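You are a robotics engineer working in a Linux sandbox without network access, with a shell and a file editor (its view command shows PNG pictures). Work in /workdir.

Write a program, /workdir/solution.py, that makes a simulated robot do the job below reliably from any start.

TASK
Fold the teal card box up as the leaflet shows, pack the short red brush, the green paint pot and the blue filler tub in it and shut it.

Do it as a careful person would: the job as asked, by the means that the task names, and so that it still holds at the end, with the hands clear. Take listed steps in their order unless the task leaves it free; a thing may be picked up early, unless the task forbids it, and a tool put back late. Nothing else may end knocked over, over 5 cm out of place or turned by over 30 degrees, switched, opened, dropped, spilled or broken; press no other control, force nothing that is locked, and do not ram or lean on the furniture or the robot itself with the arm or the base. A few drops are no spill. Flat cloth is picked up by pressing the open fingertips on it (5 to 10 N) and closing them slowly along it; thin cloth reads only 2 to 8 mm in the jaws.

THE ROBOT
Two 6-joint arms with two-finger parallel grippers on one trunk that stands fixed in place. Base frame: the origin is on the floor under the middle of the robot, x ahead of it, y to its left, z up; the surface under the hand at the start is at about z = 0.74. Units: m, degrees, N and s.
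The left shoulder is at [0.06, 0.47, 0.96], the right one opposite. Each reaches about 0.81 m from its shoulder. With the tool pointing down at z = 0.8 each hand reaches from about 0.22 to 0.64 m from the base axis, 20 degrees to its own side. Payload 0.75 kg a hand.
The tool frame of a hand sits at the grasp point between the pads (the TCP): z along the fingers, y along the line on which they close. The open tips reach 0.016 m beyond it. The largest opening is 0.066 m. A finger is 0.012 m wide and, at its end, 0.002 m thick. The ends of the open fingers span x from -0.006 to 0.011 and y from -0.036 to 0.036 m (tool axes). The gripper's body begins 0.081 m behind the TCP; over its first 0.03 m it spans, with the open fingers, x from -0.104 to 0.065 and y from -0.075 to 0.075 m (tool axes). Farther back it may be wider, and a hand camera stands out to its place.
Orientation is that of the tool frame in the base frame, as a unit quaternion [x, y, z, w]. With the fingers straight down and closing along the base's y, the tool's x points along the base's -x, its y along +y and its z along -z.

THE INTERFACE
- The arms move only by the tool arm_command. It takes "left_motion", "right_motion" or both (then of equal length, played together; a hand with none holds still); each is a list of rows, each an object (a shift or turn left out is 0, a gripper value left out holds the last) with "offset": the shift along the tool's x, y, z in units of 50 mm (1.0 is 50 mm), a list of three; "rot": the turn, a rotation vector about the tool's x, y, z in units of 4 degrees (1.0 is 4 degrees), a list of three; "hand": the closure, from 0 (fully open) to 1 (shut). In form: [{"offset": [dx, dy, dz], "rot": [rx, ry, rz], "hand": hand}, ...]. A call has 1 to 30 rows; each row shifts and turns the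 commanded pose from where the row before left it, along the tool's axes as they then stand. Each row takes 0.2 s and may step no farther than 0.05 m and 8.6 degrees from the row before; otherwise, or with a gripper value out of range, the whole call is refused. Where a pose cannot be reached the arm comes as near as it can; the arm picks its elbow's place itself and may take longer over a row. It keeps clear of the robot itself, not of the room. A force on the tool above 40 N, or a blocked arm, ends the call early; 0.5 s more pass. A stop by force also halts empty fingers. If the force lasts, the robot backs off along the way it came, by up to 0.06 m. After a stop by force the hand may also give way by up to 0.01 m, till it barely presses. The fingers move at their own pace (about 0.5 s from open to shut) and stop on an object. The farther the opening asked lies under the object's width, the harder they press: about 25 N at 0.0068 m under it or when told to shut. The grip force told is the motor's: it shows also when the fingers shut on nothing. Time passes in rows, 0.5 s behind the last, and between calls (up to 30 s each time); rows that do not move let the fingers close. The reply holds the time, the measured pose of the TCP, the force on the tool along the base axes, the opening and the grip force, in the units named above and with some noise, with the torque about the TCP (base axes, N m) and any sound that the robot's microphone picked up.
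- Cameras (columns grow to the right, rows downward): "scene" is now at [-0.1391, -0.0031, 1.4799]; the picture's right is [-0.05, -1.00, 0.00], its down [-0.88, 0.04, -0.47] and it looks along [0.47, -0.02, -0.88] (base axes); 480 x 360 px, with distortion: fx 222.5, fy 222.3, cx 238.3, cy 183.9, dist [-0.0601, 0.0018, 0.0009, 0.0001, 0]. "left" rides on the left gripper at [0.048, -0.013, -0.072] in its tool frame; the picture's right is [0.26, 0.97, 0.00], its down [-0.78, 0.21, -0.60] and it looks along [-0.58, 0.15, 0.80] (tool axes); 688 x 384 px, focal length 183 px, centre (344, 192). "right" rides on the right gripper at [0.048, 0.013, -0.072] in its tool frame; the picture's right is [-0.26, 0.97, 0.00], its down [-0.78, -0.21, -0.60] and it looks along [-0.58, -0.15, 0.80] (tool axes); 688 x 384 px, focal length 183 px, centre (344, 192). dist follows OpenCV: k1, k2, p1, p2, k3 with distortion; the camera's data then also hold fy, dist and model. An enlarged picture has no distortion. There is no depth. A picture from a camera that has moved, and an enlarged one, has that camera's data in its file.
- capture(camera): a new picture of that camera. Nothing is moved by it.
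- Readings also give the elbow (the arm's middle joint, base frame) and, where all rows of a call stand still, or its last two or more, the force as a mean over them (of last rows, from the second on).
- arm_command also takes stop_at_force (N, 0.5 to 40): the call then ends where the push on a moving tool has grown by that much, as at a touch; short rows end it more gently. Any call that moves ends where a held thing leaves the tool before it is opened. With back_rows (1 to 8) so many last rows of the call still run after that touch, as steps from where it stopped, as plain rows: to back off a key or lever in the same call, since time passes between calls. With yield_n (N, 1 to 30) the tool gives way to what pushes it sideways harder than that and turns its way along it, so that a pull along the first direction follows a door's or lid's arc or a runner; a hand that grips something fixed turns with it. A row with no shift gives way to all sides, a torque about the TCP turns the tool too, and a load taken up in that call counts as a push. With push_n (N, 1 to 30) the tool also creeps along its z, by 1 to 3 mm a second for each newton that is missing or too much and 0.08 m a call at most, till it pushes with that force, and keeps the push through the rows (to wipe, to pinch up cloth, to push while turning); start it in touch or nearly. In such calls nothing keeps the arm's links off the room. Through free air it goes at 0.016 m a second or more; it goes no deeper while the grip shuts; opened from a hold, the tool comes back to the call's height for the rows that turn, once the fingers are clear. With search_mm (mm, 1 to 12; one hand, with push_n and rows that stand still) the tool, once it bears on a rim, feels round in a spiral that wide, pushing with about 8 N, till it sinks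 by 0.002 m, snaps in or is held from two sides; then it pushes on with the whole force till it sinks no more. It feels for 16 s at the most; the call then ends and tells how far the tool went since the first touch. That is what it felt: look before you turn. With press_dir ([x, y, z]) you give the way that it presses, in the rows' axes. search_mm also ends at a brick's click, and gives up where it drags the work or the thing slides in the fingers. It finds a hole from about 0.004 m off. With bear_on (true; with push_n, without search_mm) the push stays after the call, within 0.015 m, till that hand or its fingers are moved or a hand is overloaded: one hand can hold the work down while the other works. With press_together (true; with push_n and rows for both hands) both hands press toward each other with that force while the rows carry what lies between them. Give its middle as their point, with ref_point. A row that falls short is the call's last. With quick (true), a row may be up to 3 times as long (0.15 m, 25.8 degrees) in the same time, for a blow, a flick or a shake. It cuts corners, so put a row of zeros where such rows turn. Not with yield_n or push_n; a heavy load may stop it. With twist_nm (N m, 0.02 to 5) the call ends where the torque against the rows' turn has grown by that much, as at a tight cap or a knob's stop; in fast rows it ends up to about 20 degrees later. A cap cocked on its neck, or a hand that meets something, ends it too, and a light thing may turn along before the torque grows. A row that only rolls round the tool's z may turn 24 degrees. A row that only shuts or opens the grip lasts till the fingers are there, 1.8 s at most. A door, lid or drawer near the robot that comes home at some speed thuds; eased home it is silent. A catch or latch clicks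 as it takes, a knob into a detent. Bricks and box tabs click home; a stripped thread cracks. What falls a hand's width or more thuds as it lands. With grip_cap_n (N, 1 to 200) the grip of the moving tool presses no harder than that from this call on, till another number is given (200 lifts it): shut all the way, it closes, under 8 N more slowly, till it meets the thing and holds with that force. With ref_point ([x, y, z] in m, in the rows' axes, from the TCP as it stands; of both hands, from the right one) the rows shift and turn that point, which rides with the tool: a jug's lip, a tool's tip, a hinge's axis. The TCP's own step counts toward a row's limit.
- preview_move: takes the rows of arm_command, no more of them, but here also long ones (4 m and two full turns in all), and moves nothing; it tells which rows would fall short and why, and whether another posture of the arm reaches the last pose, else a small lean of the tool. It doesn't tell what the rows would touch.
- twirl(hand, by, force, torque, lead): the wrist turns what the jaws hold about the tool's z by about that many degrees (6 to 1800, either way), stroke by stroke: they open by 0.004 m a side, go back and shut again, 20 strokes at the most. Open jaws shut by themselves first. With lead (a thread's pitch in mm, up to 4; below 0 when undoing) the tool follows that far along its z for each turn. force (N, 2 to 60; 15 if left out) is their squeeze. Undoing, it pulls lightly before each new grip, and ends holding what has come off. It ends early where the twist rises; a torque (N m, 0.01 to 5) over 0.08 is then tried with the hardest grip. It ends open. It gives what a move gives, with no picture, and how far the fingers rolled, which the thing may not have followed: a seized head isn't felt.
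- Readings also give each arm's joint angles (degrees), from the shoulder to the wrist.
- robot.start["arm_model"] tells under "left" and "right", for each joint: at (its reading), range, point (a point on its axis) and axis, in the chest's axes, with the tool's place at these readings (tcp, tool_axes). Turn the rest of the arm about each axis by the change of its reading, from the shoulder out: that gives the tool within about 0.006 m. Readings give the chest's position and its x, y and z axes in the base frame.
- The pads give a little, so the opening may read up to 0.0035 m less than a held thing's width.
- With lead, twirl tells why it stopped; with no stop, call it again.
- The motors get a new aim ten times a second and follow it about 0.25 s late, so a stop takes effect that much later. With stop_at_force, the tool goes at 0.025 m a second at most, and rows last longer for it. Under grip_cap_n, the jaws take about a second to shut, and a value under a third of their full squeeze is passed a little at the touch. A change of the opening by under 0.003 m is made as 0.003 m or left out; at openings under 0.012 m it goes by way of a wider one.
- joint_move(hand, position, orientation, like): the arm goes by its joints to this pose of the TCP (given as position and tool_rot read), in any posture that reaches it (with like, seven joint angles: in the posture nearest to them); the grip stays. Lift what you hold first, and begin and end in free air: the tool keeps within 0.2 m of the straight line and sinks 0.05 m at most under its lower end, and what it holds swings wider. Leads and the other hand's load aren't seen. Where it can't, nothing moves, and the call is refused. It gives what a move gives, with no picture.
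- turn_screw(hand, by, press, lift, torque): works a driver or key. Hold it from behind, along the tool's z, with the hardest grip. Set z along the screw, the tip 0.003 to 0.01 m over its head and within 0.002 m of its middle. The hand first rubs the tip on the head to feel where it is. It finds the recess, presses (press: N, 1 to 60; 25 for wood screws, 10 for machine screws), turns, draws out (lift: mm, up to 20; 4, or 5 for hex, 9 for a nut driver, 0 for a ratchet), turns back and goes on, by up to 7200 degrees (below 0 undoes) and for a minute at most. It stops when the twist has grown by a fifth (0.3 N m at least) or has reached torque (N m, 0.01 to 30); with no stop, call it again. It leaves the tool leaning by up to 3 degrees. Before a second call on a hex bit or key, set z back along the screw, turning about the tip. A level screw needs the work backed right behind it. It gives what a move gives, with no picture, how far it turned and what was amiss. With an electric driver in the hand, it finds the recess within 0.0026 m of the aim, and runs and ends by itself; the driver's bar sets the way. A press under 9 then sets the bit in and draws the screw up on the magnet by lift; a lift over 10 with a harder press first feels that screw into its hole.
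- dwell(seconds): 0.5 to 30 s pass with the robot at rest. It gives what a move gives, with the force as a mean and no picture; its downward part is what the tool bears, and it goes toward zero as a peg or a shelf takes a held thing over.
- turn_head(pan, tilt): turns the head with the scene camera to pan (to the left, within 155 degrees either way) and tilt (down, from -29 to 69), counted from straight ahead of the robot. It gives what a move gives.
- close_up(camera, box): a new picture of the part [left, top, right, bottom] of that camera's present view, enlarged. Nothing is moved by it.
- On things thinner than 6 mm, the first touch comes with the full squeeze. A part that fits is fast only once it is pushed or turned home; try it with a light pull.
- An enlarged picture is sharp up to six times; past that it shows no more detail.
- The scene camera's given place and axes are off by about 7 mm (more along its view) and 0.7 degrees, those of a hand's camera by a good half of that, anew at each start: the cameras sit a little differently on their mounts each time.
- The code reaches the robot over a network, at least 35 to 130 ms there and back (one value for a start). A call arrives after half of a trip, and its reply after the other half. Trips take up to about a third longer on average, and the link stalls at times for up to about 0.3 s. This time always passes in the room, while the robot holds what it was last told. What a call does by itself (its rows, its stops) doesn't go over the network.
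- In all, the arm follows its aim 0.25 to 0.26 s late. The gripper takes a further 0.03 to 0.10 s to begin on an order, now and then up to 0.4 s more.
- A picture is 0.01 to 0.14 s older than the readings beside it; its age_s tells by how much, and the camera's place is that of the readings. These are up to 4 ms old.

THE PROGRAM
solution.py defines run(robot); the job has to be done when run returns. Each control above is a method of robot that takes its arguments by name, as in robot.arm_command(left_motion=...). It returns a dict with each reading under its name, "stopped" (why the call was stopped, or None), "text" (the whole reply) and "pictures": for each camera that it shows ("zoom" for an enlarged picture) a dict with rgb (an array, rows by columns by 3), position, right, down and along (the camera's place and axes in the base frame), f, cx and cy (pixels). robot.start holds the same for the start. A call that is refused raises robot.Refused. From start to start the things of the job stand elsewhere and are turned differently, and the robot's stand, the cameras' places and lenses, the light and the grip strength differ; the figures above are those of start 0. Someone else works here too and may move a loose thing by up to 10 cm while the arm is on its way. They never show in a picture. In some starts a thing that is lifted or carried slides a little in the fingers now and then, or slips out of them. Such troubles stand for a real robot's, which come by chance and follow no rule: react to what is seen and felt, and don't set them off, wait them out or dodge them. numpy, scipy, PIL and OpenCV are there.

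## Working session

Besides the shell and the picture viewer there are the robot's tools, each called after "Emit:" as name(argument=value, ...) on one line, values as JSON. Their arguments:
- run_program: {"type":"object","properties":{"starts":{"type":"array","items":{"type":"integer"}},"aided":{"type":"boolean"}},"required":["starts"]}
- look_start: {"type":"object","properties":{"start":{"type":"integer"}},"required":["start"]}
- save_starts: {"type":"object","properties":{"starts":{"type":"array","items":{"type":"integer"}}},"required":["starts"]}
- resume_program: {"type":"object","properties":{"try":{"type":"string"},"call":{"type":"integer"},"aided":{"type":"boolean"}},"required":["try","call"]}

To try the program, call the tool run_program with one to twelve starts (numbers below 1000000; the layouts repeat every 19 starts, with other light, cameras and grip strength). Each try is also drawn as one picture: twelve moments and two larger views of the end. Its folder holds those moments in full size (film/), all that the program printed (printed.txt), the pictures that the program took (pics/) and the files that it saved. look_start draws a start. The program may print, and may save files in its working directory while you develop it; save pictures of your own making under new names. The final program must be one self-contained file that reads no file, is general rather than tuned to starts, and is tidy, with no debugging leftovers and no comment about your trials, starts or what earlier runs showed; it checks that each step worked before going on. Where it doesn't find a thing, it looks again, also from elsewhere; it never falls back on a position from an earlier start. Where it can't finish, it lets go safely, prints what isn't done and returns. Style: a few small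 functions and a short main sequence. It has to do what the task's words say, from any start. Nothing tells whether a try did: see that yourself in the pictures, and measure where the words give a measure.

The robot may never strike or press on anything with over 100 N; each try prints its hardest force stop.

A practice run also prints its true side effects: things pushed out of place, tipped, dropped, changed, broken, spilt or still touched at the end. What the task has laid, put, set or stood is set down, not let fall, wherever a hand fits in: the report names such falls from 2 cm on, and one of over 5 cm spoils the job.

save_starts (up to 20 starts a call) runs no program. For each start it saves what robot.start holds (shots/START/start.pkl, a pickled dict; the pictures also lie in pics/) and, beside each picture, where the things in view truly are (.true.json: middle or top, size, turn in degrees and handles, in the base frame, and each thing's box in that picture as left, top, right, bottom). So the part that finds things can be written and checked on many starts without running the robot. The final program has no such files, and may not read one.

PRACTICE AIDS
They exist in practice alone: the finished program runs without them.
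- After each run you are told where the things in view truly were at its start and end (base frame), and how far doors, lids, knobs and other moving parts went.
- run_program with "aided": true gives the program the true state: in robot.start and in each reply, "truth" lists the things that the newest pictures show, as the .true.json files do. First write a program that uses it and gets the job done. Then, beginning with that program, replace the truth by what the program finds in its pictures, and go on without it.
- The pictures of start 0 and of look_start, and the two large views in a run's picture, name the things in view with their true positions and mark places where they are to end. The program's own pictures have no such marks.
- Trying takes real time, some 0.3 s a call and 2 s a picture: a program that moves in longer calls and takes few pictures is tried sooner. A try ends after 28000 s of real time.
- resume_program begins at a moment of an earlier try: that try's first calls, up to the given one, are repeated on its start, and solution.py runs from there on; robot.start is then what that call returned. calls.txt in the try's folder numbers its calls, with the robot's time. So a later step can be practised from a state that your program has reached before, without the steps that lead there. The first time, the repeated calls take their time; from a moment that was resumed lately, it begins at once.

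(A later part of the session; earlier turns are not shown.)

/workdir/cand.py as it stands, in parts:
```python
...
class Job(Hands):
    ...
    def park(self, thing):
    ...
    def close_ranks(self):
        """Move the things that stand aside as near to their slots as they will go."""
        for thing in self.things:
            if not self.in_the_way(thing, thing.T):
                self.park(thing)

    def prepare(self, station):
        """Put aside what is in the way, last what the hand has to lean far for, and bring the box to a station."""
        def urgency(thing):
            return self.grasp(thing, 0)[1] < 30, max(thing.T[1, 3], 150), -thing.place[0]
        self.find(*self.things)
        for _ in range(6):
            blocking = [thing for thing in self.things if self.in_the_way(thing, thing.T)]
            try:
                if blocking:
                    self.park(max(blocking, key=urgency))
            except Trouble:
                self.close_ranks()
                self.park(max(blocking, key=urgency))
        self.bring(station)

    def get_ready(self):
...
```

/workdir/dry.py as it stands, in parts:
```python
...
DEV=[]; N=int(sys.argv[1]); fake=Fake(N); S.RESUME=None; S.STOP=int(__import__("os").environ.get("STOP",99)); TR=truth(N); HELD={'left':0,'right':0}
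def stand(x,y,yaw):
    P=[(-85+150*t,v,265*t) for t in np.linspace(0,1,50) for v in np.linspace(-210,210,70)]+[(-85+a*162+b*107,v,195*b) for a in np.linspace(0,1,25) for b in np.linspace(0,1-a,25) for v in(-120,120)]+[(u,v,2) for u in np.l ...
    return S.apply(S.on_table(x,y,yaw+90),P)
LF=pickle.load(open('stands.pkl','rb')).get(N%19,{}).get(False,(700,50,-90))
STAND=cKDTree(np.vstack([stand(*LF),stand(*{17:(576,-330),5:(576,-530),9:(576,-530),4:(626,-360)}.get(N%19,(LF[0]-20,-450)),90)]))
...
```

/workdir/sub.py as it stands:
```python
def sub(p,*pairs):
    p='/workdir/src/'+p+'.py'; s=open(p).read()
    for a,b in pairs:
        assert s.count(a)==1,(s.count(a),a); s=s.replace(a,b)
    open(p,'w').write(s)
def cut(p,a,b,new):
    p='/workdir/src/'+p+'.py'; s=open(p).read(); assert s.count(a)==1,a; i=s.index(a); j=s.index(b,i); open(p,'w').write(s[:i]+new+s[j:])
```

```bash
cd /workdir && ./mk 99 && sed -e "s/^def stand(x,y,yaw):/B=[float(a) for a in __import__('os').environ['B'].split()]; TR['short red brush'].update(centre=[B[0]\/1000,B[1]\/1000,.748],yaw=B[2])\ndef stand(x,y,yaw):/" -e "s/(700,50,-90)/(697,-66,-92)/" dry.py > dry2.py && for b in "524 85 -117" "528 70 -137" "520 50 -150" "528 90 -112"; do echo "--- $b"; B="$b" STOP=2 python3 dry2.py 1 -c 2>&1 | grep -E "carry|!!|reach|aside" | cut -c1-190; done; sed -n 55,75p src/x_dev.py; ./mk 2
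```

```text
--- 524 85 -117
   carry red brush [524.  85.] 63.0 nod 20.0 -> [390. 260.]
   carry blue tub [458. -15.] -20.0 nod 20.0 -> [498. 260.]
   carry green pot [549. -44.] -40.0 nod 45 -> [480.1  13.9]
   carry green pot [480.1  13.9] 0.0 nod 20.0 -> [288. 260.]
  !! left go:630/put_down:1297/carry:1321/carry:88 platform=17 q [ 53.  14. 140. -50.  21.  99.]
  !! left go:630/put_down:1297/carry:1321/carry:88 platform=17 q [ 53.  16. 140. -53.  20. 103.]
  !! left go:630/put_down:1297/carry:1321/carry:88 platform=17 q [ 53.  17. 140. -57.  19. 106.]
  !! left put_down:1300/carry:1321/carry:88 platform=17 q [ 53.   6. 139. -36.  28.  84.]
--- 528 70 -137
   carry red brush [528.  70.] 43.0 nod 20.0 -> [390. 260.]
   carry blue tub [458. -15.] -20.0 nod 20.0 -> [498. 260.]
   carry green pot [549. -44.] -40.0 nod 45 -> [480.1  13.9]
   carry green pot [480.1  13.9] 0.0 nod 20.0 -> [288. 260.]
  !! left go:630/put_down:1297/carry:1321/carry:88 platform=17 q [ 53.  14. 140. -50.  21.  99.]
  !! left go:630/put_down:1297/carry:1321/carry:88 platform=17 q [ 53.  16. 140. -53.  20. 103.]
  !! left go:630/put_down:1297/carry:1321/carry:88 platform=17 q [ 53.  17. 140. -57.  19. 106.]
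  !! left put_down:1300/carry:1321/carry:88 platform=17 q [ 53.   6. 139. -36.  28.  84.]
--- 520 50 -150
   carry red brush [520.  50.] 30.0 nod 20.0 -> [390. 260.]
   carry blue tub [458. -15.] -20.0 nod 20.0 -> [498. 260.]
   carry green pot [549. -44.] -40.0 nod 45 -> [480.1  13.9]
   carry green pot [480.1  13.9] 0.0 nod 20.0 -> [288. 260.]
  !! left go:630/put_down:1297/carry:1321/carry:88 platform=17 q [ 53.  14. 140. -50.  21.  99.]
  !! left go:630/put_down:1297/carry:1321/carry:88 platform=17 q [ 53.  16. 140. -53.  20. 103.]
  !! left go:630/put_down:1297/carry:1321/carry:88 platform=17 q [ 53.  17. 140. -57.  19. 106.]
  !! left put_down:1300/carry:1321/carry:88 platform=17 q [ 53.   6. 139. -36.  28.  84.]
--- 528 90 -112
  == 2 putting the red brush aside t 49.5
  !! left clear_hands:768/reach_for:1276/get_at:1284 reach=6 q [ 12. -16. 130.   0.  67.  12.]
   carry red brush [528.  90.] 68.0 nod 20.0 -> [390. 260.]
   carry blue tub [458. -15.] -20.0 nod 20.0 -> [498. 260.]
   carry green pot [549. -44.] -40.0 nod 45 -> [480.1  13.9]
   carry green pot [480.1  13.9] 0.0 nod 20.0 -> [288. 260.]
  !! left go:630/put_down:1297/carry:1321/carry:88 platform=17 q [ 53.  14. 140. -50.  21.  99.]
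  !! left go:630/put_down:1297/carry:1321/carry:88 platform=17 q [ 53.  16. 140. -53.  20. 103.]
  !! left go:630/put_down:1297/carry:1321/carry:88 platform=17 q [ 53.  17. 140. -57.  19. 106.]
  !! left put_down:1300/carry:1321/carry:88 platform=17 q [ 53.   6. 139. -36.  28.  84.]
                was=a.told; a.read(robot.start)
                if distance(was,a.told)>3: print('DIVERGED',a.name); a.aimed=a.q; a.lose_command()
        else: Job.__init__(s,rec)
    def get_bearings(s):
        if not s.skip: Job.get_bearings(s); s.gauge=None
    def ensure(s,what,act,done,tries=5):
        if s.depth==0:
            s.count+=1
            if s.count<=s.skip: return
            if s.count>STOP: raise Halt
        print('  '*s.depth+'==',s.count,what,'t',s.robot.time); s.depth+=1; s.robot.tag=f'{s.count}'
        try: Job.ensure(s,what,act,done,min(tries,TRIES+2*(tries>5)))
        finally: s.depth-=1
        if s.depth==0: s.mark()
    def mark(s):
        s.robot.dwell(seconds=0.5)
        st=dict(n=s.robot.n,truth=s.robot.truth,count=s.count,job={k:getattr(s,k) for k in ('correction','near','left','gauge','gains')},box=s.box.__dict__,things=[dict(T=t.T,set_down=t.set_down) for t in s.things],wide={k:getattr(s.wide,k) for k in ('T','f','c','k')},**{k:{x:y for x,y in a.__dict__.items() if x!='robot'} for a,k in ((s.L,'L'),(s.R,'R'))})
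        pickle.dump(st,open(f'ck_{s.count}.pkl','wb'))
    def true(s,flat=True): return true_box(s.robot.truth,s.robot.fresh,flat) if 'teal card box' in s.robot.truth else None
    def seen(s,before):
        b=s.true()
```

Emit:
run_program(starts=[419], aided=true)

```text
start 419: the program ran to its end; ended at 199 s after 123 calls; force stops 0; side effects: none; picture: runs/080_start419/film.png
truly, at the start (base frame, m): teal card box middle [0.436, -0.287, 0.741], turned 176.0 degrees; short red brush middle [0.428, 0.09, 0.748], turned -137.0 degrees; teal card box inside top [0.436, -0.289, 0.743], turned 176.0 degrees; green paint pot middle [0.549, -0.044, 0.757], turned 83.0 degrees; blue filler tub middle [0.458, -0.015, 0.754], turned -176.0 degrees; teal card box right side middle [0.327, -0.28, 0.741], turned to 0.0 degrees (shut 90.0, open 0.0); teal card box right front ear middle [0.335, -0.168, 0.741], turned to -0.0 degrees (shut 90.0, open 0.0); teal card box front wall middle [0.443, -0.178, 0.741], turned to -0.0 degrees (shut 90.0, open 0.0); teal card box right back ear middle [0.32, -0.388, 0.741], turned to 0.0 degrees (shut 90.0, open 0.0); teal card box wall top middle [0.445, -0.152, 0.741], turned to -0.0 degrees (shut 90.0, open 0.0); teal card box inner wall middle [0.447, -0.127, 0.741], turned to 0.0 degrees (shut 90.0, open 0.0); teal card box back wall middle [0.428, -0.396, 0.741], turned to -0.0 degrees (shut 90.0, open 0.0); teal card box left side middle [0.545, -0.294, 0.741], turned to 0.0 degrees (shut 90.0, open 0.0); teal card box left front ear middle [0.552, -0.183, 0.741], turned to -0.0 degrees (shut 90.0, open 0.0); teal card box right lid wing middle [0.322, -0.496, 0.741], turned to 0.0 degrees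 (shut 90.0, open 0.0); teal card box left back ear middle [0.537, -0.403, 0.741], turned to 0.0 degrees (shut 90.0, open 0.0)
truly, at the end (base frame, m): teal card box middle [0.332, -0.073, 0.742], turned 175.0 degrees; short red brush middle [0.394, 0.254, 0.748], turned -180.0 degrees; teal card box inside top [0.332, -0.075, 0.743], turned 175.0 degrees; green paint pot middle [0.284, 0.258, 0.757], turned 107.0 degrees; blue filler tub middle [0.503, 0.259, 0.754], turned -154.0 degrees; teal card box lid flap middle [0.304, -0.385, 0.742], turned to 0.8 degrees (shut 90.0, open 0.0); teal card box lid middle [0.313, -0.286, 0.741], turned to 0.0 degrees (shut 90.0, open 0.0); teal card box right lid wing middle [0.214, -0.28, 0.742], turned to 0.4 degrees (shut 90.0, open 0.0); teal card box left lid wing middle [0.412, -0.298, 0.742], turned to 0.5 degrees (shut 90.0, open 0.0); teal card box back wall middle [0.322, -0.182, 0.742], turned to -0.1 degrees (shut 90.0, open 0.0); teal card box right back ear middle [0.214, -0.172, 0.742], turned to 0.0 degrees (shut 90.0, open 0.0); teal card box left back ear middle [0.431, -0.191, 0.742], turned to 0.0 degrees (shut 90.0, open 0.0); teal card box inner wall middle [0.346, 0.087, 0.742], turned to -0.0 degrees (shut 90.0, open 0.0); teal card box wall top middle [0.344, 0.061, 0.742], turned to 0.6 degrees (shut 90.0, open 0.0); teal card box right side middle [0.223, -0.064, 0.742], turned to 0.1 degrees (shut 90.0, open 0.0); leaflet middle [0.676, -0.53, 0.873], turned 90.0 degrees
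truly, parts that move: teal card box right side turns from 90 (shut) to 0 (open) degrees: 0 at the start, 0 to 0.1 on the way, 0.1 at the end; teal card box right front ear turns from 90 (shut) to 0 (open) degrees: -0 at the start, -0 to 0.1 on the way, 0.1 at the end; teal card box front wall turns from 90 (shut) to 0 (open) degrees: -0 at the start, -0.1 to -0 on the way, 0 at the end; teal card box right back ear turns from 90 (shut) to 0 (open) degrees: 0 at the start, 0 to 0 on the way, 0 at the end; teal card box wall top turns from 90 (shut) to 0 (open) degrees: -0 at the start, -0 to 0.6 on the way, 0.6 at the end; teal card box inner wall turns from 90 (shut) to 0 (open) degrees: 0 at the start, 0 to 0 on the way, -0 at the end; teal card box back wall turns from 90 (shut) to 0 (open) degrees: -0 at the start, -0.1 to -0 on the way, -0.1 at the end; teal card box left side turns from 90 (shut) to 0 (open) degrees: 0 at the start, 0 to 0.1 on the way, 0.1 at the end
```

```bash
cd /workdir && grep -vE "view|error|mount|seen|correction|recentred" runs/080_start419/printed.txt | cut -c1-220 | head -60
```

```text
(no output)
```

View /workdir/runs/080_start419/film.png

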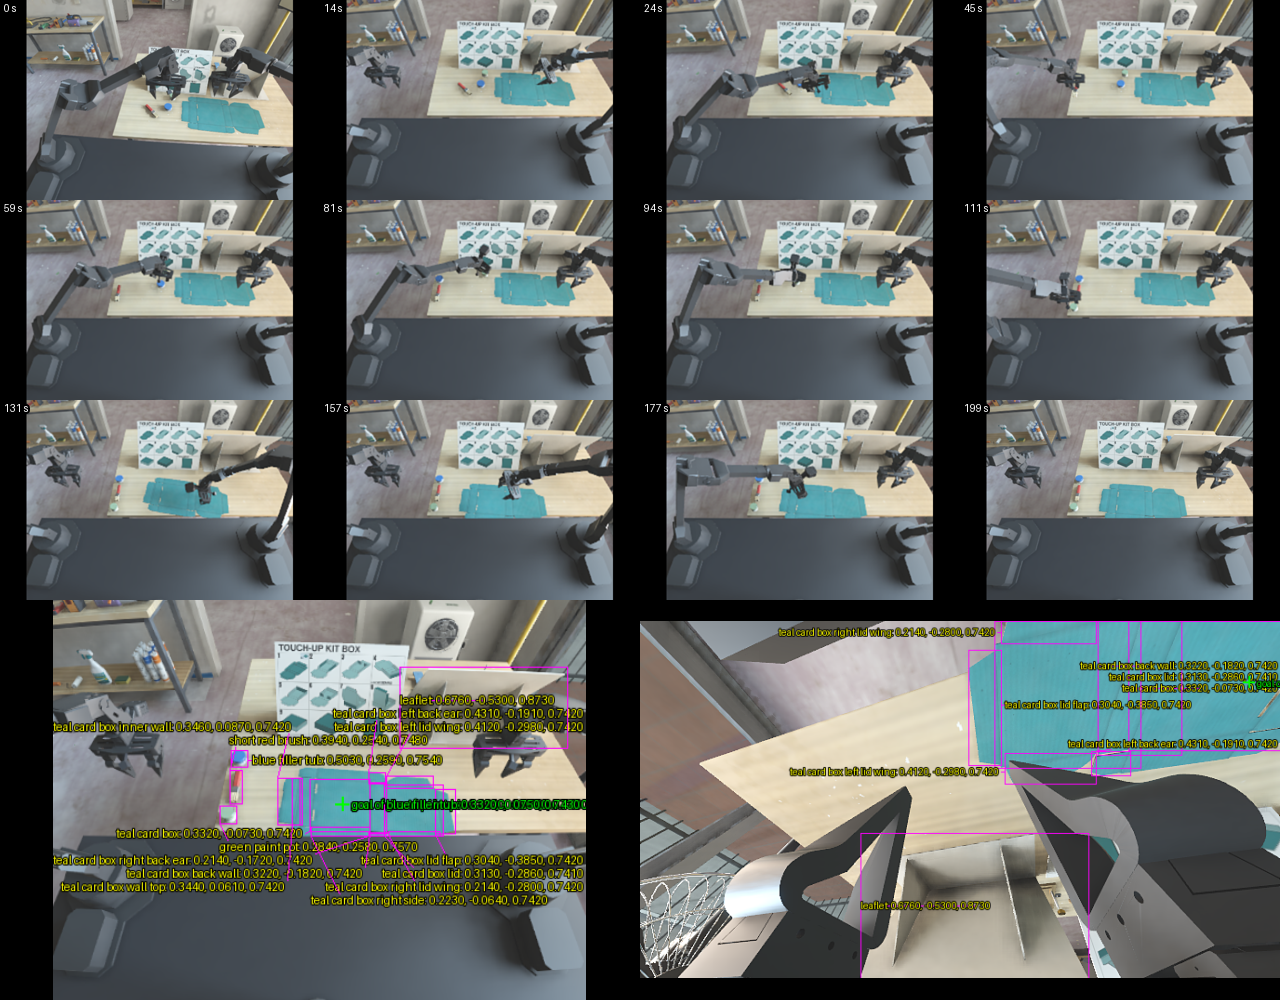

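```bash
cd /workdir && ls runs/080_start419; wc runs/080_start419/*.txt; grep -hE "hand sees|grip|down|aside|reach|found" runs/080_start419/*.txt | cut -c1-200 | head -40; sed -n 1,54p src/x_dev.py | cut -c1-200
```

```text
calls.txt
ck_1.pkl
ck_2.pkl
film
film.png
log.pkl
out.txt
pics
printed.txt
solution.py
 123  492 2600 runs/080_start419/calls.txt
  47  726 3394 runs/080_start419/out.txt
   0    0    0 runs/080_start419/printed.txt
 170 1218 5994 total
  == 2 putting the red brush aside t 34.1
hand sees red brush [-2.6 -1.7  1.9] yaw 41.2 nod 10.2
[28] . grip box [ 435.9 -287.2   -0.4] [-0.   0.  -3.9]  | gap 21.5 err [-0.2  0.8  1.9] F [-2.  2.  4.]
[33] . down box [ 435.9 -287.1   -0.4] [-0.   0.  -3.9]  | gap 21.5 err [-0.3  0.4 -0. ] F [-5.  3.  8.]
  == 2 putting the blue tub aside t 54.6
hand sees blue tub [-1.2  1.1  0. ] yaw -20.0 nod 20.0
[40] . grip box [ 435.9 -287.2   -0.4] [-0.   0.  -3.9]  | gap 48.8 err [-4.6 -2.7 -0.5] F [-1.  2.  1.]
[45] . down box [ 435.9 -287.1   -0.4] [-0.   0.  -3.9]  | gap 48.8 err [-0.9  3.8 -0. ] F [-3. -0.  3.]
  == 2 putting the green pot aside t 76.3
hand sees green pot [-1.2 -0.5  0. ] yaw -40.0 nod 45
[52] . grip box [ 435.9 -287.2   -0.4] [-0.   0.  -3.8]  | gap 40.3 err [-1.4 -3.1  3.1] F [-4.  4.  1.]
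[57] . down box [ 435.9 -287.2   -0.4] [-0.   0.  -3.9]  | gap 40.3 err [-0.9 -2.   3. ] F [-4.  4.  1.]
hand sees green pot [-3.6  1.7 15. ] yaw 0.0 nod 20.0
[62] . grip box [ 435.9 -287.2   -0.4] [-0.   0.  -3.9]  | gap 40.7 err [-0.9  0.9 -0. ] F [-4.  3.  2.]
[67] . down box [ 435.9 -287.1   -0.4] [-0.   0.  -3.9]  | gap 40.7 err [-1.   0.3  0.8] F [ 1. -0.  0.]
# ================= dev helpers
import pickle, base64, zlib
np.set_printoptions(precision=1,suppress=True,linewidth=200)
OUT=[]
def print(*a): OUT.append(' '.join(f'{x:.1f}' if isinstance(x,float) else str(x) for x in a)+'\n')
class Rec:
    def __init__(s,robot): s.r=robot; s.start=robot.start; s.Refused=robot.Refused; s.log=[]; s.truth={t['name']:t for t in robot.start.get('truth',[])}; s.fresh=list(s.truth); s.n=0; s.tag=''; s.time
    def __getattr__(s,f):
        def g(**k):
            r=getattr(s.r,f)(**k); s.n+=1; s.time=r.get('time_s',s.time)
            if r.get('truth'): s.truth.update({t['name']:t for t in r['truth']}); s.fresh=[t['name'] for t in r['truth']]
            d={a:b for a,b in r.items() if a!='pictures'}; d['pictures']={c:{a:b for a,b in p.items() if a!='rgb'} for c,p in r.get('pictures',{}).items()}; d['tag']=s.tag
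            s.log.append((s.n,f,k,d))
            if r.get('stopped'): print('STOPPED',s.n,r['stopped'])
            extra=[l for l in r.get('text','').split('\n') if l and not l.startswith(('left_','right_','time_s','chest','head pan')) and 'joints allow' not in l and 'stops so far' not in l]
            if extra and f not in('capture','close_up'): print('TEXT',s.n,' '.join(extra)[:300])
            return r
        return g
TRUE={n:'teal card box '+n.replace('far','left').replace('near','right').replace('wing','lid wing').replace('flap','lid flap') for n in list(PANELS)[1:]}
SHORT=dict(zip(list(PANELS)[1:],'F T I B L FL fS fF fB fW nS nF nB nW'.split()))
MARKS={'side':((86.5,0),(109.1,0)),'front ear':((109.8,83.4),(109,112)),'back ear':((109.8,-83),(109,-108.5)),'wing':((81.8,-213.3),(99.3,-216)),'front wall':((0,86.6),(0,109.5)),'wall top':((0,131.8)
def true_box(truth,fresh=None,flat=True):
    b=Box(np.eye(4)); P=[[0,0,1.4]]; Q=[truth['teal card box']['centre']]
    for n,t in TRUE.items():
        if t in truth: b.angle[n]=truth[t]['now']
    if fresh and TRUE['back wall'] not in fresh and TRUE['lid'] in fresh:
        t=truth['teal card box']; p=apply(inv(on_table(*np.array(t['centre'][:2])*1000,t['yaw']+180)),np.array(truth[TRUE['lid']]['centre'])*1000); b.angle['back wall']=heading((-86.5-p[1],p[2]-1.4))-
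    for n,t in TRUE.items():
        m=MARKS.get(n.replace('far ','').replace('near ',''))
        if m and t in (fresh or truth) and ('wing' not in n or b.angle['back wall']<1) and all(TRUE[p] in (fresh or truth) for p in [PANELS[n][0]] if p!='base'):
            for (u,v),key in zip(m,('pivot','centre')): P.append(apply(b.panel(n),(u*(-1 if 'near' in n else 1),v,1.4))); Q.append(truth[t][key])
    P,Q=np.array(P),np.array(Q)*1000
    if len(P)<4:
        t=truth['teal card box']; b.T=on_table(Q[0,0],Q[0,1],t['yaw']+180); return b
    U,_,V=np.linalg.svd((Q-Q.mean(0)).T@(P-P.mean(0))); R=U@np.diag([1,1,np.linalg.det(U@V)])@V
    b.T=pose(Q.mean(0)-R@P.mean(0),R)
    if flat: b.T=on_table(b.T[0,3],b.T[1,3],heading(R[:,0]))
    return b
def est_force(a):
    qc=a.solve(a.command,a.q)[0]; sag,play=a.slack(a.q); F,p,ax=a.chain(a.q); w=1/(play*STIFFNESS)
    return np.linalg.lstsq(np.cross(ax,F[:3,3]-p)/1000*w[:,None],STIFFNESS*(qc+sag-a.q-play*a.lead)*w,rcond=None)[0]
ITEM={'red brush':'short red brush','blue tub':'blue filler tub','green pot':'green paint pot'}
class Halt(Exception): pass
class Dev(Job):
    def __init__(s,robot):
        rec=Rec(robot); s.skip=s.count=s.depth=0; s.gauge=None
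        if RESUME:
            st=pickle.loads(zlib.decompress(base64.b64decode(RESUME))); rec.n=st['n']; rec.truth={**st['truth'],**rec.truth}
            def make(C,d): o=C.__new__(C); o.__dict__.update(d); return o
            s.__dict__.update(st['job']); s.robot=rec; s.L,s.R=(make(Arm,{**st[k],'robot':rec}) for k in 'LR'); s.box=make(Box,st['box']); s.wide=make(Picture,{**st['wide'],'teal':np.zeros((360,480))}
            s.things=things()
            for t,d in zip(s.things,st['things']): t.__dict__.update(d)
            s.skip=st['count']
            for a in s.L,s.R:
```

```bash
cd /workdir && tail -4 runs/079_start419/calls.txt; head -26 runs/079_start419/calls.txt | tr '\n' ';' | cut -c1-900; echo; head -26 runs/080_start419/calls.txt | tr '\n' ';' | cut -c1-900; echo; cmp runs/079_start419/pics/000_scene.png runs/080_start419/pics/000_scene.png; cmp runs/079_start419/pics/000_scene.json runs/080_start419/pics/000_scene.json; ./mk 2 080 1; sed -n 76,110p src/x_dev.py | cut -c1-220
```

```text
55 52.7 s close_up
56 52.9 s close_up
57 53.1 s close_up
58 53.3 s close_up
1 3.9 s arm_command;2 4.7 s joint_move;3 5.6 s joint_move;4 6.8 s turn_head;5 7.0 s capture;6 7.7 s close_up;7 10.3 s arm_command;8 10.5 s close_up;9 10.8 s close_up;10 10.9 s capture;11 14.3 s arm_command;12 14.7 s close_up;13 15.0 s capture;14 19.6 s arm_command;15 24.2 s arm_command;16 24.3 s close_up;17 24.6 s close_up;18 24.8 s capture;19 28.1 s arm_command;20 28.2 s close_up;21 28.6 s capture;22 33.1 s arm_command;23 33.4 s close_up;24 37.1 s arm_command;25 37.2 s capture;26 39.1 s arm_command;

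1 3.9 s arm_command;2 4.7 s joint_move;3 5.5 s joint_move;4 6.8 s turn_head;5 6.9 s capture;6 7.6 s close_up;7 10.2 s arm_command;8 10.4 s close_up;9 10.7 s close_up;10 10.8 s capture;11 14.2 s arm_command;12 14.3 s close_up;13 14.8 s capture;14 19.4 s arm_command;15 24.0 s arm_command;16 24.2 s close_up;17 24.4 s close_up;18 24.6 s capture;19 27.9 s arm_command;20 28.0 s close_up;21 28.4 s capture;22 32.9 s arm_command;23 34.1 s dwell;24 34.2 s close_up;25 38.0 s arm_command;26 38.1 s capture;

080_start419 call 23
        if b is None: return
        if s.gauge is None: s.gauge=b.T@inv(s.box.T)
        d=difference(b.T,s.gauge@s.box.T)[[0,1,5]]
        if abs(d).max()>5.5 or distance(before,s.box.T)>15: print(f'[{s.robot.n}] look err',d,'moved',difference(before,s.box.T)[[0,1,5]])
    def measured(s,names):
        b=s.true(); print(f'[{s.robot.n}] measured',' '.join(f"{SHORT[n]}={s.box.angle[n]:.0f}"+(f"({b.angle[n]:.0f})" if b else '') for n in dict.fromkeys(names)),'at',s.box.T[:2,3],heading(s.box.T[:3,0]))
    def found(s,t):
        q=s.robot.truth.get(ITEM[t.name])
        if q and s.gauge is not None:
            d=(s.gauge@t.T)[:2,3]-np.array(q['centre'][:2])*1000
            if abs(d).max()>9: print(f'[{s.robot.n}] find err',t.name,d)
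    def state(s,*ks):
        b=s.true(False)
        if b is None: return ''
        return f"box {b.T[:3,3]-[0,0,TABLE]} {rotvec(b.T[:3,:3])} "+' '.join(f"{SHORT[n]}={a:.0f}"+('' if TRUE[n] in s.robot.fresh else '?') for n,a in b.angle.items() if (n in ks if ks else abs(a)>1))
    def rep(s,tag,a,*ks): print(f'[{s.robot.n}] .',tag,s.state(*ks),'| gap',a.gap,'err',s.box.T[:3,:3].T@difference(a.goal,a.T)[:3],'F',(s.box.T[:3,:3].T@est_force(a)).round())
    def snap(s,tag,P=(0,0,20),w=50):
        if not SNAPS: return
        old,s.robot.tag=s.robot.tag,tag; u,v=s.wide.pixel(apply(s.box.T,P))
        s.robot.close_up(camera='scene',box=[int(u-w),int(v-w*.75),int(u+w),int(v+w*.75)]); s.robot.tag=old
SNAPS=True; TRIES=3
def run(robot):
    d=Dev(robot)
    try: work(d); print('ALL DONE',d.state())
    except Halt: pass
    except Exception:
        import traceback; print(traceback.format_exc()[-900:])
    finally:
        print('end t',d.robot.time,'calls',d.robot.n)
        pickle.dump((d.robot.start,d.robot.log),open('log.pkl','wb'))
        open('out.txt','w').write(''.join(OUT))
```

Emit:
resume_program(try="079_start419", call=58, aided=true)

```text
start 419: the program ran to its end; ended at 219 s after 100 calls; force stops 0; side effects: none; picture: runs/081_start419/film.png
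truly, at the start (base frame, m): teal card box middle [0.436, -0.287, 0.741], turned 176.0 degrees; short red brush middle [0.428, 0.09, 0.748], turned -137.0 degrees; teal card box inside top [0.436, -0.289, 0.743], turned 176.0 degrees; green paint pot middle [0.549, -0.044, 0.757], turned 83.0 degrees; blue filler tub middle [0.458, -0.015, 0.754], turned -176.0 degrees; teal card box right side middle [0.327, -0.28, 0.741], turned to 0.0 degrees (shut 90.0, open 0.0); teal card box right front ear middle [0.335, -0.168, 0.741], turned to -0.0 degrees (shut 90.0, open 0.0); teal card box front wall middle [0.443, -0.178, 0.741], turned to -0.0 degrees (shut 90.0, open 0.0); teal card box right back ear middle [0.32, -0.388, 0.741], turned to 0.0 degrees (shut 90.0, open 0.0); teal card box wall top middle [0.445, -0.152, 0.741], turned to -0.0 degrees (shut 90.0, open 0.0); teal card box inner wall middle [0.447, -0.127, 0.741], turned to 0.0 degrees (shut 90.0, open 0.0); teal card box back wall middle [0.428, -0.396, 0.741], turned to -0.0 degrees (shut 90.0, open 0.0); teal card box left side middle [0.545, -0.294, 0.741], turned to 0.0 degrees (shut 90.0, open 0.0); teal card box left front ear middle [0.552, -0.183, 0.741], turned to -0.0 degrees (shut 90.0, open 0.0); teal card box right lid wing middle [0.322, -0.496, 0.741], turned to 0.0 degrees (shut 90.0, open 0.0); teal card box left back ear middle [0.537, -0.403, 0.741], turned to 0.0 degrees (shut 90.0, open 0.0)
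truly, at the end (base frame, m): teal card box middle [0.335, -0.074, 0.742], turned 175.0 degrees; short red brush middle [0.386, 0.257, 0.748], turned 178.0 degrees; teal card box inside top [0.335, -0.075, 0.743], turned 175.0 degrees; green paint pot middle [0.285, 0.259, 0.757], turned 108.0 degrees; blue filler tub middle [0.491, 0.255, 0.754], turned -155.0 degrees; teal card box lid flap middle [0.306, -0.385, 0.742], turned to 0.6 degrees (shut 90.0, open 0.0); teal card box lid middle [0.315, -0.286, 0.741], turned to 0.0 degrees (shut 90.0, open 0.0); teal card box right lid wing middle [0.216, -0.28, 0.742], turned to 0.5 degrees (shut 90.0, open 0.0); teal card box left lid wing middle [0.414, -0.298, 0.742], turned to 0.6 degrees (shut 90.0, open 0.0); teal card box back wall middle [0.325, -0.182, 0.742], turned to -0.0 degrees (shut 90.0, open 0.0); teal card box right back ear middle [0.216, -0.172, 0.742], turned to 0.0 degrees (shut 90.0, open 0.0); teal card box left back ear middle [0.433, -0.192, 0.742], turned to 0.1 degrees (shut 90.0, open 0.0); teal card box inner wall middle [0.349, 0.086, 0.742], turned to 0.1 degrees (shut 90.0, open 0.0); teal card box wall top middle [0.347, 0.061, 0.742], turned to 0.4 degrees (shut 90.0, open 0.0); leaflet middle [0.676, -0.53, 0.873], turned 90.0 degrees; teal card box right side middle [0.226, -0.064, 0.742], turned to 0.1 degrees (shut 90.0, open 0.0)
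truly, parts that move: teal card box right side turns from 90 (shut) to 0 (open) degrees: 0 at the start, 0 to 0.1 on the way, 0.1 at the end; teal card box right front ear turns from 90 (shut) to 0 (open) degrees: -0 at the start, -0 to 0.2 on the way, 0.2 at the end; teal card box front wall turns from 90 (shut) to 0 (open) degrees: -0 at the start, -0 to -0 on the way, -0 at the end; teal card box right back ear turns from 90 (shut) to 0 (open) degrees: 0 at the start, 0 to 0 on the way, 0 at the end; teal card box wall top turns from 90 (shut) to 0 (open) degrees: -0 at the start, -0 to 0.4 on the way, 0.4 at the end; teal card box inner wall turns from 90 (shut) to 0 (open) degrees: 0 at the start, 0 to 0.1 on the way, 0.1 at the end; teal card box back wall turns from 90 (shut) to 0 (open) degrees: -0 at the start, -0.1 to -0 on the way, -0 at the end; teal card box left side turns from 90 (shut) to 0 (open) degrees: 0 at the start, 0 to 0.1 on the way, 0.1 at the end
```

```bash
cd /workdir && cut -c1-200 runs/081_start419/out.txt | head -30; ls runs/081_start419/pics | head -30 | tr '\n' ' '
```

```text
DIVERGED left
DIVERGED right
== 2 laying the blank ready t 0
  == 2 putting the red brush aside t 55.2
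hand sees red brush [-0.2  1.3  2.8] yaw 60.3 nod 20.0
[30] . grip box [ 435.9 -287.2   -0.4] [-0.   0.  -3.9]  | gap 17.0 err [ 1.2  0.5 -0. ] F [-1.  0.  0.]
[35] . down box [ 435.9 -287.1   -0.4] [-0.   0.  -3.9]  | gap 17.0 err [-0.4  0.7  0.2] F [-0.  0.  4.]
  == 2 putting the blue tub aside t 76.8
hand sees blue tub [-1.   0.8  0. ] yaw -20.0 nod 20.0
[42] . grip box [ 435.9 -287.2   -0.4] [-0.   0.  -3.9]  | gap 48.8 err [-1.8 -2.7 -0.9] F [ 0.  0. -4.]
[47] . down box [ 435.9 -287.1   -0.4] [-0.   0.  -3.9]  | gap 48.8 err [-0.2  1.3 -0.6] F [-5.  1.  3.]
  == 2 putting the green pot aside t 98.2
hand sees green pot [-0.3 -0.6  0. ] yaw -40.0 nod 45
[54] . grip box [ 435.9 -287.2   -0.4] [-0.   0.  -3.9]  | gap 40.3 err [-1.2 -2.8  0.2] F [-8.  7.  5.]
[59] . down box [ 435.9 -287.2   -0.4] [-0.   0.  -3.9]  | gap 40.3 err [-1.2 -2.1  1.2] F [ 2. -1. -1.]
hand sees green pot [-5.9  1.5 15. ] yaw 0.0 nod 20.0
[64] . grip box [ 435.9 -287.2   -0.4] [-0.   0.  -3.9]  | gap 40.7 err [-2.2 -0.8 -1.6] F [-1.  1. -1.]
[69] . down box [ 435.9 -287.1   -0.4] [-0.   0.  -3.9]  | gap 40.7 err [-2.   0.2 -1.1] F [-3.  3.  6.]
pin height 0.3
[77] . pinned box [ 435.9 -287.1    0.2] [ 0.2 -0.2 -3.9]  | gap 49.6 err [ 0.2 -1.7  1. ] F [-3.  1. -8.]
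[80] . hauled box [374.9 -94.2   0.5] [  0.2  -0.  -10.6]  | gap 50.0 err [-0.9  1.1  0.3] F [  1.   1. -16.]
pin height -2.0
[84] . pinned box [374.9 -94.3  -0.1] [ -0.    0.  -10.7]  | gap 49.6 err [-3.5 -4.5  0.9] F [  1.   1. -13.]
[86] . hauled box [336.8 -69.2  -0.1] [-0.  0. -7.]  | gap 49.6 err [-3.4  2.9  1.1] F [  4.  -5. -18.]
[88] . hauled box [334.7 -73.7  -0. ] [-0.   0.  -5.4]  | gap 49.2 err [-0.5  1.9  1.3] F [-2.  2. -8.]
right view 313 [ 1.3  1.7  0.6  0.  -0.2 -0. ] [ 0.   0.2 -0.   0.  -0.   0. ]
right view 191 [-0.1 -0.3  0.1  0.1  0.2  0.2] [-0.  -0.3  0.1  0.   0.   0.1]
right view 243 [-1.7 -1.5  0.1  0.  -0.3  0. ] [-1.2 -1.   0.   0.1 -0.2  0.1]
right view 356 [ 0.2 -0.5  0.7  0.1  0.2  0.1] [ 0.1 -0.4  0.3  0.   0.1  0.1]
right error [-0.6 -0.1 -0.4  1.7 -0.6  1.  -2.   1.7 -0.   0.2  0.2  0. ]
067_zoom.json 067_zoom.png 068_zoom.json 068_zoom.png 073_left.json 073_left.png 085_zoom.json 085_zoom.png 088_left.json 088_left.png 100_zoom.json 100_zoom.png 103_left.json 103_left.png 115_left.json 115_left.png 127_zoom.json 127_zoom.png 128_zoom.json 128_zoom.png 131_zoom.json 131_zoom.png 136_zoom.json 136_zoom.png 137_zoom.json 137_zoom.png 139_zoom.json 139_zoom.png 144_zoom.json 144_zoom.png 
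```

```bash
cd /workdir && cat > e.py <<'E'
from sub import *
sub('g_job',('''            try:
                if blocking:
                    self.park(max(blocking, key=urgency))
            except Trouble:
                self.close_ranks()
                self.park(max(blocking, key=urgency))
''','''            if not blocking:
                break
            try:
                self.park(max(blocking, key=urgency))
            except Trouble:
                self.close_ranks()
                self.park(max(blocking, key=urgency))
'''))
E
python3 e.py && ./mk final && cp solution.py cand.py
(python3 t42.py old/final_078.py 8 $(seq 0 18) > o1.txt 2>&1 &); python3 t42.py cand.py 8 $(seq 0 18) > o2.txt 2>&1; sleep 4; diff o1.txt o2.txt && echo same plans; wc -l o1.txt o2.txt; grep -c FAIL o2.txt
(python3 t45.py cand.py 90 16 1 > o1.txt 2>&1 &); python3 t45.py cand.py 60 5 9 2 > o2.txt; sleep 10; cat o1.txt o2.txt
diff old/final_078.py solution.py; awk 'length>128' solution.py | wc -l; grep -nE "#dev|truth|open\(|pickle" solution.py; python3 -m pyflakes solution.py 2>&1 | head; wc -l solution.py
```

```text
same plans
  19 o1.txt
  19 o2.txt
  38 total
0
5 {'ok': 60} []
9 {'ok': 60} []
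2 {'ok': 60} []
Counter({'ok': 180, ('moves', 3): 169, ('moves', 2): 11})
445a446,452
>     def ways(self):
>         """Its pose, turned in each way that the left hand can take it; a long thing can also be taken from the side."""
>         x, y, yaw = *self.T[:2, 3], (heading(self.T[:3, 0]) + 110) % 180 - 110
>         if not self.long:
>             return [on_table(x, y, yaw) for yaw in range(-100, 61, 20)]
>         return [on_table(x, y, yaw) @ pose(R=turn(X, roll)) for yaw in np.arange(yaw, -140, -180) for roll in (0, -16, 16)]
> 
1210,1211c1217,1218
<             return 5 * self.L.overreach(T @ thing.hold(nod)) - min(room, 22) + abs(heading(T[:3, 0])) / 20 + nod / 3
<         yaws = [(heading(thing.T[:3, 0]) + 110) % 180 - 110] if thing.long else range(-100, 61, 20)
---
>             awkward = abs(heading(T[:3, 0])) / 20 + nod / 3 + 20 * abs(T[2, 1])
>             return 5 * self.L.overreach(T @ thing.hold(nod)) - min(room, 22) + awkward
1213c1220
<         return min([(on_table(*thing.T[:2, 3], yaw), nod) for yaw in yaws for nod in nods], key=cost)
---
>         return min(product(thing.ways(), nods), key=cost)
1240c1247
<             thing.T = T @ pose(-90 * X, turn(Z, 25))
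---
>             thing.T = on_table(*apply(T, -90 * X)[:2], heading(T[:3, 0]) + 25)
1257,1258c1264,1265
<         L, start, end, box = self.L, T @ thing.hold(nod), to @ thing.hold(nod), self.box.T
<         into_box = to[2, 3] > TABLE + 1
---
>         L, box, into_box = self.L, self.box.T, to[2, 3] > TABLE + 1
>         start, end = raised(T @ thing.hold(nod), thing.opening / 3 * abs(T[2, 1])), to @ thing.hold(nod)
1349a1357,1362
>     def close_ranks(self):
>         """Move the things that stand aside as near to their slots as they will go."""
>         for thing in self.things:
>             if not self.in_the_way(thing, thing.T):
>                 self.park(thing)
> 
1357c1370,1375
<             if blocking:
---
>             if not blocking:
>                 break
>             try:
>                 self.park(max(blocking, key=urgency))
>             except Trouble:
>                 self.close_ranks()
0
python3.13: No module named pyflakes
1516 solution.py
```

```bash
cd /workdir && sleep 15; cat o1.txt; cp solution.py old/final_082.py; cp -r src old/src_082
```

```text
16 {'ok': 90} []
1 {'ok': 90} []
Counter({'ok': 180, ('moves', 3): 102, ('moves', 4): 65, ('moves', 2): 8, ('moves', 5): 5, 'rolled': 3, 'flipped': 1})
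```

Emit:
run_program(starts=[422,423,424,425,426,427,428,429,430,431,434,438])

```text
start 422: the program ran to its end; ended at 1036 s after 494 calls; force stops 1, the hardest at 40 N; side effects: none; picture: runs/082_start422/film.png
truly, at the start (base frame, m): teal card box middle [0.339, -0.049, 0.741], turned 148.0 degrees; short red brush middle [0.298, 0.301, 0.748], turned -28.0 degrees; teal card box inside top [0.338, -0.05, 0.743], turned 148.0 degrees; green paint pot middle [0.284, 0.169, 0.757], turned 60.0 degrees; blue filler tub middle [0.436, 0.267, 0.754], turned -103.0 degrees; teal card box front wall middle [0.397, 0.044, 0.741], turned to -0.0 degrees (shut 90.0, open 0.0); teal card box left side middle [0.431, -0.107, 0.741], turned to 0.0 degrees (shut 90.0, open 0.0); teal card box right side middle [0.247, 0.01, 0.741], turned to 0.0 degrees (shut 90.0, open 0.0); teal card box wall top middle [0.411, 0.066, 0.741], turned to -0.0 degrees (shut 90.0, open 0.0); teal card box back wall middle [0.281, -0.141, 0.741], turned to -0.0 degrees (shut 90.0, open 0.0); teal card box left front ear middle [0.491, -0.013, 0.741], turned to -0.0 degrees (shut 90.0, open 0.0); teal card box inner wall middle [0.425, 0.087, 0.741], turned to 0.0 degrees (shut 90.0, open 0.0); teal card box right front ear middle [0.307, 0.104, 0.741], turned to -0.0 degrees (shut 90.0, open 0.0); teal card box left back ear middle [0.373, -0.199, 0.741], turned to 0.0 degrees (shut 90.0, open 0.0); teal card box lid middle [0.225, -0.229, 0.741], turned to -0.0 degrees (shut 90.0, open 0.0); leaflet middle [0.629, 0.122, 0.873], turned -81.0 degrees
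truly, at the end (base frame, m): teal card box middle [0.354, -0.008, 0.741], turned 172.0 degrees; short red brush middle [0.343, -0.056, 0.751], turned -10.0 degrees; teal card box inside top [0.354, -0.009, 0.743], turned 172.0 degrees; green paint pot middle [0.315, 0.009, 0.76], turned 51.0 degrees; leaflet middle [0.626, -0.33, 0.873], turned 90.0 degrees; teal card box back wall middle [0.342, -0.093, 0.764], turned to 90.5 degrees (shut 90.0, open 0.0); teal card box wall top middle [0.366, 0.075, 0.787], turned to 83.6 degrees (shut 90.0, open 0.0); teal card box front wall middle [0.366, 0.078, 0.764], turned to 89.4 degrees (shut 90.0, open 0.0); teal card box inner wall middle [0.365, 0.071, 0.765], turned to 95.4 degrees (shut 90.0, open 0.0); teal card box lid flap middle [0.365, 0.068, 0.762], turned to 88.6 degrees (shut 90.0, open 0.0); teal card box lid middle [0.354, -0.012, 0.783], turned to 91.8 degrees (shut 90.0, open 0.0)
truly, parts that move: teal card box front wall turns from 90 (shut) to 0 (open) degrees: -0 at the start, -0 to 90.5 on the way, 89.4 at the end; teal card box left side turns from 90 (shut) to 0 (open) degrees: 0 at the start, 0 to 150.7 on the way, 89.7 at the end; teal card box right side turns from 90 (shut) to 0 (open) degrees: 0 at the start, 0 to 153.6 on the way, 90.1 at the end; teal card box wall top turns from 90 (shut) to 0 (open) degrees: -0 at the start, -0 to 98.3 on the way, 83.6 at the end; teal card box back wall turns from 90 (shut) to 0 (open) degrees: -0 at the start, -0.6 to 90.6 on the way, 90.5 at the end; teal card box left front ear turns from 90 (shut) to 0 (open) degrees: -0 at the start, -44.6 to 145.7 on the way, 89.6 at the end; teal card box inner wall turns from 90 (shut) to 0 (open) degrees: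 0 at the start, 0 to 101.7 on the way, 95.4 at the end; teal card box right front ear turns from 90 (shut) to 0 (open) degrees: -0 at the start, -55.5 to 153 on the way, 89.6 at the end
folding the near side up: a move fell short: stopped in row 10 (left hand): the force on the tool passed its limit at 40 N (the readings are from after the stop); the commanded pose is now the measured one
The box is folded, packed and shut.

start 423: the program ran to its end; ended at 1048 s after 508 calls; force stops 0; side effects: none; picture: runs/082_start423/film.png
truly, at the start (base frame, m): teal card box middle [0.285, -0.249, 0.741], turned 161.0 degrees; short red brush middle [0.331, 0.039, 0.748], turned 95.0 degrees; teal card box inside top [0.285, -0.25, 0.743], turned 161.0 degrees; green paint pot middle [0.342, 0.218, 0.757], turned 57.0 degrees; blue filler tub middle [0.415, 0.049, 0.754], turned 125.0 degrees; teal card box left front ear middle [0.425, -0.179, 0.741], turned to -0.0 degrees (shut 90.0, open 0.0); teal card box front wall middle [0.321, -0.145, 0.741], turned to -0.0 degrees (shut 90.0, open 0.0); teal card box wall top middle [0.329, -0.121, 0.741], turned to -0.0 degrees (shut 90.0, open 0.0); teal card box inner wall middle [0.338, -0.097, 0.741], turned to 0.0 degrees (shut 90.0, open 0.0); teal card box left side middle [0.388, -0.284, 0.741], turned to 0.0 degrees (shut 90.0, open 0.0); teal card box right front ear middle [0.219, -0.107, 0.741], turned to -0.0 degrees (shut 90.0, open 0.0); leaflet middle [0.606, -0.036, 0.873], turned -91.0 degrees; teal card box left back ear middle [0.353, -0.387, 0.741], turned to 0.0 degrees (shut 90.0, open 0.0); teal card box back wall middle [0.25, -0.352, 0.741], turned to -0.0 degrees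 (shut 90.0, open 0.0); teal card box left lid wing middle [0.308, -0.485, 0.741], turned to 0.0 degrees (shut 90.0, open 0.0); teal card box lid middle [0.216, -0.45, 0.741], turned to 0.0 degrees (shut 90.0, open 0.0)
truly, at the end (base frame, m): teal card box middle [0.349, -0.003, 0.741], turned 169.0 degrees; teal card box inside top [0.349, -0.005, 0.743], turned 169.0 degrees; green paint pot middle [0.318, 0.019, 0.76], turned 43.0 degrees; leaflet middle [0.578, -0.53, 0.873], turned 90.0 degrees; teal card box back wall middle [0.333, -0.088, 0.764], turned to 90.5 degrees (shut 90.0, open 0.0); teal card box wall top middle [0.365, 0.079, 0.787], turned to 83.2 degrees (shut 90.0, open 0.0); teal card box front wall middle [0.366, 0.082, 0.764], turned to 89.4 degrees (shut 90.0, open 0.0); teal card box right back ear middle [0.274, -0.074, 0.764], turned to 90.0 degrees (shut 90.0, open 0.0); teal card box inner wall middle [0.364, 0.075, 0.765], turned to 95.8 degrees (shut 90.0, open 0.0); teal card box lid flap middle [0.364, 0.072, 0.762], turned to 88.6 degrees (shut 90.0, open 0.0); teal card box lid middle [0.348, -0.008, 0.783], turned to 91.8 degrees (shut 90.0, open 0.0); teal card box right side middle [0.264, 0.013, 0.764], turned to 89.4 degrees (shut 90.0, open 0.0); teal card box right lid wing middle [0.268, 0.01, 0.766], turned to 87.6 degrees (shut 90.0, open 0.0)
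truly, parts that move: teal card box left front ear turns from 90 (shut) to 0 (open) degrees: -0 at the start, -71.3 to 149.2 on the way, 89.6 at the end; teal card box front wall turns from 90 (shut) to 0 (open) degrees: -0 at the start, -0.1 to 90.5 on the way, 89.4 at the end; teal card box wall top turns from 90 (shut) to 0 (open) degrees: -0 at the start, -0 to 98.3 on the way, 83.2 at the end; teal card box inner wall turns from 90 (shut) to 0 (open) degrees: 0 at the start, 0 to 108.7 on the way, 95.8 at the end; teal card box left side turns from 90 (shut) to 0 (open) degrees: 0 at the start, 0 to 158.5 on the way, 89.9 at the end; teal card box right front ear turns from 90 (shut) to 0 (open) degrees: -0 at the start, -28.7 to 149.2 on the way, 89.6 at the end; teal card box left back ear turns from 90 (shut) to 0 (open) degrees: 0 at the start, -71.2 to 151.3 on the way, 90.1 at the end; teal card box back wall turns from 90 (shut) to 0 (open) degrees: -0 at the start, -0.5 to 90.6 on the way, 90.5 at the end
The box is folded, packed and shut.

start 424: the program ran to its end; ended at 1030 s after 505 calls; force stops 1, the hardest at 40 N; side effects: none; picture: runs/082_start424/film.png
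truly, at the start (base frame, m): teal card box middle [0.381, -0.209, 0.741], turned -172.0 degrees; short red brush middle [0.418, 0.025, 0.748], turned -34.0 degrees; teal card box inside top [0.382, -0.21, 0.743], turned -172.0 degrees; green paint pot middle [0.315, 0.193, 0.757], turned 33.0 degrees; blue filler tub middle [0.469, 0.218, 0.754], turned -37.0 degrees; teal card box back wall middle [0.396, -0.317, 0.741], turned to -0.0 degrees (shut 90.0, open 0.0); teal card box left back ear middle [0.504, -0.301, 0.741], turned to 0.0 degrees (shut 90.0, open 0.0); teal card box left side middle [0.489, -0.194, 0.741], turned to 0.0 degrees (shut 90.0, open 0.0); teal card box right back ear middle [0.288, -0.331, 0.741], turned to 0.0 degrees (shut 90.0, open 0.0); teal card box right side middle [0.273, -0.224, 0.741], turned to 0.0 degrees (shut 90.0, open 0.0); teal card box lid middle [0.411, -0.42, 0.741], turned to 0.0 degrees (shut 90.0, open 0.0); teal card box left lid wing middle [0.51, -0.409, 0.741], turned to 0.0 degrees (shut 90.0, open 0.0); teal card box inner wall middle [0.359, -0.05, 0.741], turned to 0.0 degrees (shut 90.0, open 0.0); teal card box front wall middle [0.366, -0.1, 0.741], turned to -0.0 degrees (shut 90.0, open 0.0); teal card box left front ear middle [0.474, -0.083, 0.741], turned to -0.0 degrees (shut 90.0, open 0.0); teal card box wall top middle [0.363, -0.075, 0.741], turned to -0.0 degrees (shut 90.0, open 0.0)
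truly, at the end (base frame, m): teal card box middle [0.343, -0.013, 0.741], turned 169.0 degrees; green paint pot middle [0.306, 0.009, 0.76], turned 21.0 degrees; blue filler tub middle [0.377, -0.004, 0.757], turned -45.0 degrees; teal card box back wall middle [0.327, -0.098, 0.764], turned to 90.5 degrees (shut 90.0, open 0.0); teal card box right back ear middle [0.267, -0.083, 0.764], turned to 90.6 degrees (shut 90.0, open 0.0); teal card box wall top middle [0.358, 0.069, 0.787], turned to 81.8 degrees (shut 90.0, open 0.0); teal card box front wall middle [0.359, 0.073, 0.764], turned to 89.4 degrees (shut 90.0, open 0.0); teal card box inner wall middle [0.357, 0.066, 0.765], turned to 97.2 degrees (shut 90.0, open 0.0); teal card box lid flap middle [0.357, 0.062, 0.764], turned to 89.3 degrees (shut 90.0, open 0.0); leaflet middle [0.676, -0.48, 0.873], turned 90.0 degrees; teal card box lid middle [0.342, -0.017, 0.784], turned to 91.1 degrees (shut 90.0, open 0.0); teal card box left lid wing middle [0.424, -0.03, 0.767], turned to 87.6 degrees (shut 90.0, open 0.0); teal card box left side middle [0.428, -0.029, 0.764], turned to 89.5 degrees (shut 90.0, open 0.0)
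truly, parts that move: teal card box back wall turns from 90 (shut) to 0 (open) degrees: -0 at the start, -0.5 to 90.6 on the way, 90.5 at the end; teal card box left back ear turns from 90 (shut) to 0 (open) degrees: 0 at the start, -27.9 to 150.1 on the way, 90.1 at the end; teal card box left side turns from 90 (shut) to 0 (open) degrees: 0 at the start, 0 to 146.4 on the way, 89.5 at the end; teal card box right back ear turns from 90 (shut) to 0 (open) degrees: 0 at the start, -29.8 to 148.2 on the way, 90.6 at the end; teal card box right side turns from 90 (shut) to 0 (open) degrees: 0 at the start, 0 to 147.1 on the way, 88.8 at the end; teal card box lid turns from 90 (shut) to 0 (open) degrees: 0 at the start, -0.7 to 91.1 on the way, 91.1 at the end; teal card box left lid wing turns from 90 (shut) to 0 (open) degrees: 0 at the start, 0 to 113.9 on the way, 87.6 at the end; teal card box inner wall turns from 90 (shut) to 0 (open) degrees: 0 at the start, 0 to 107.9 on the way, 97.2 at the end
laying the blank ready: a move fell short: stopped in row 11 (right hand): the force on the tool passed its limit at 40 N (the readings are from after the stop); the commanded pose is now the measured one
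The box is folded, packed and shut.

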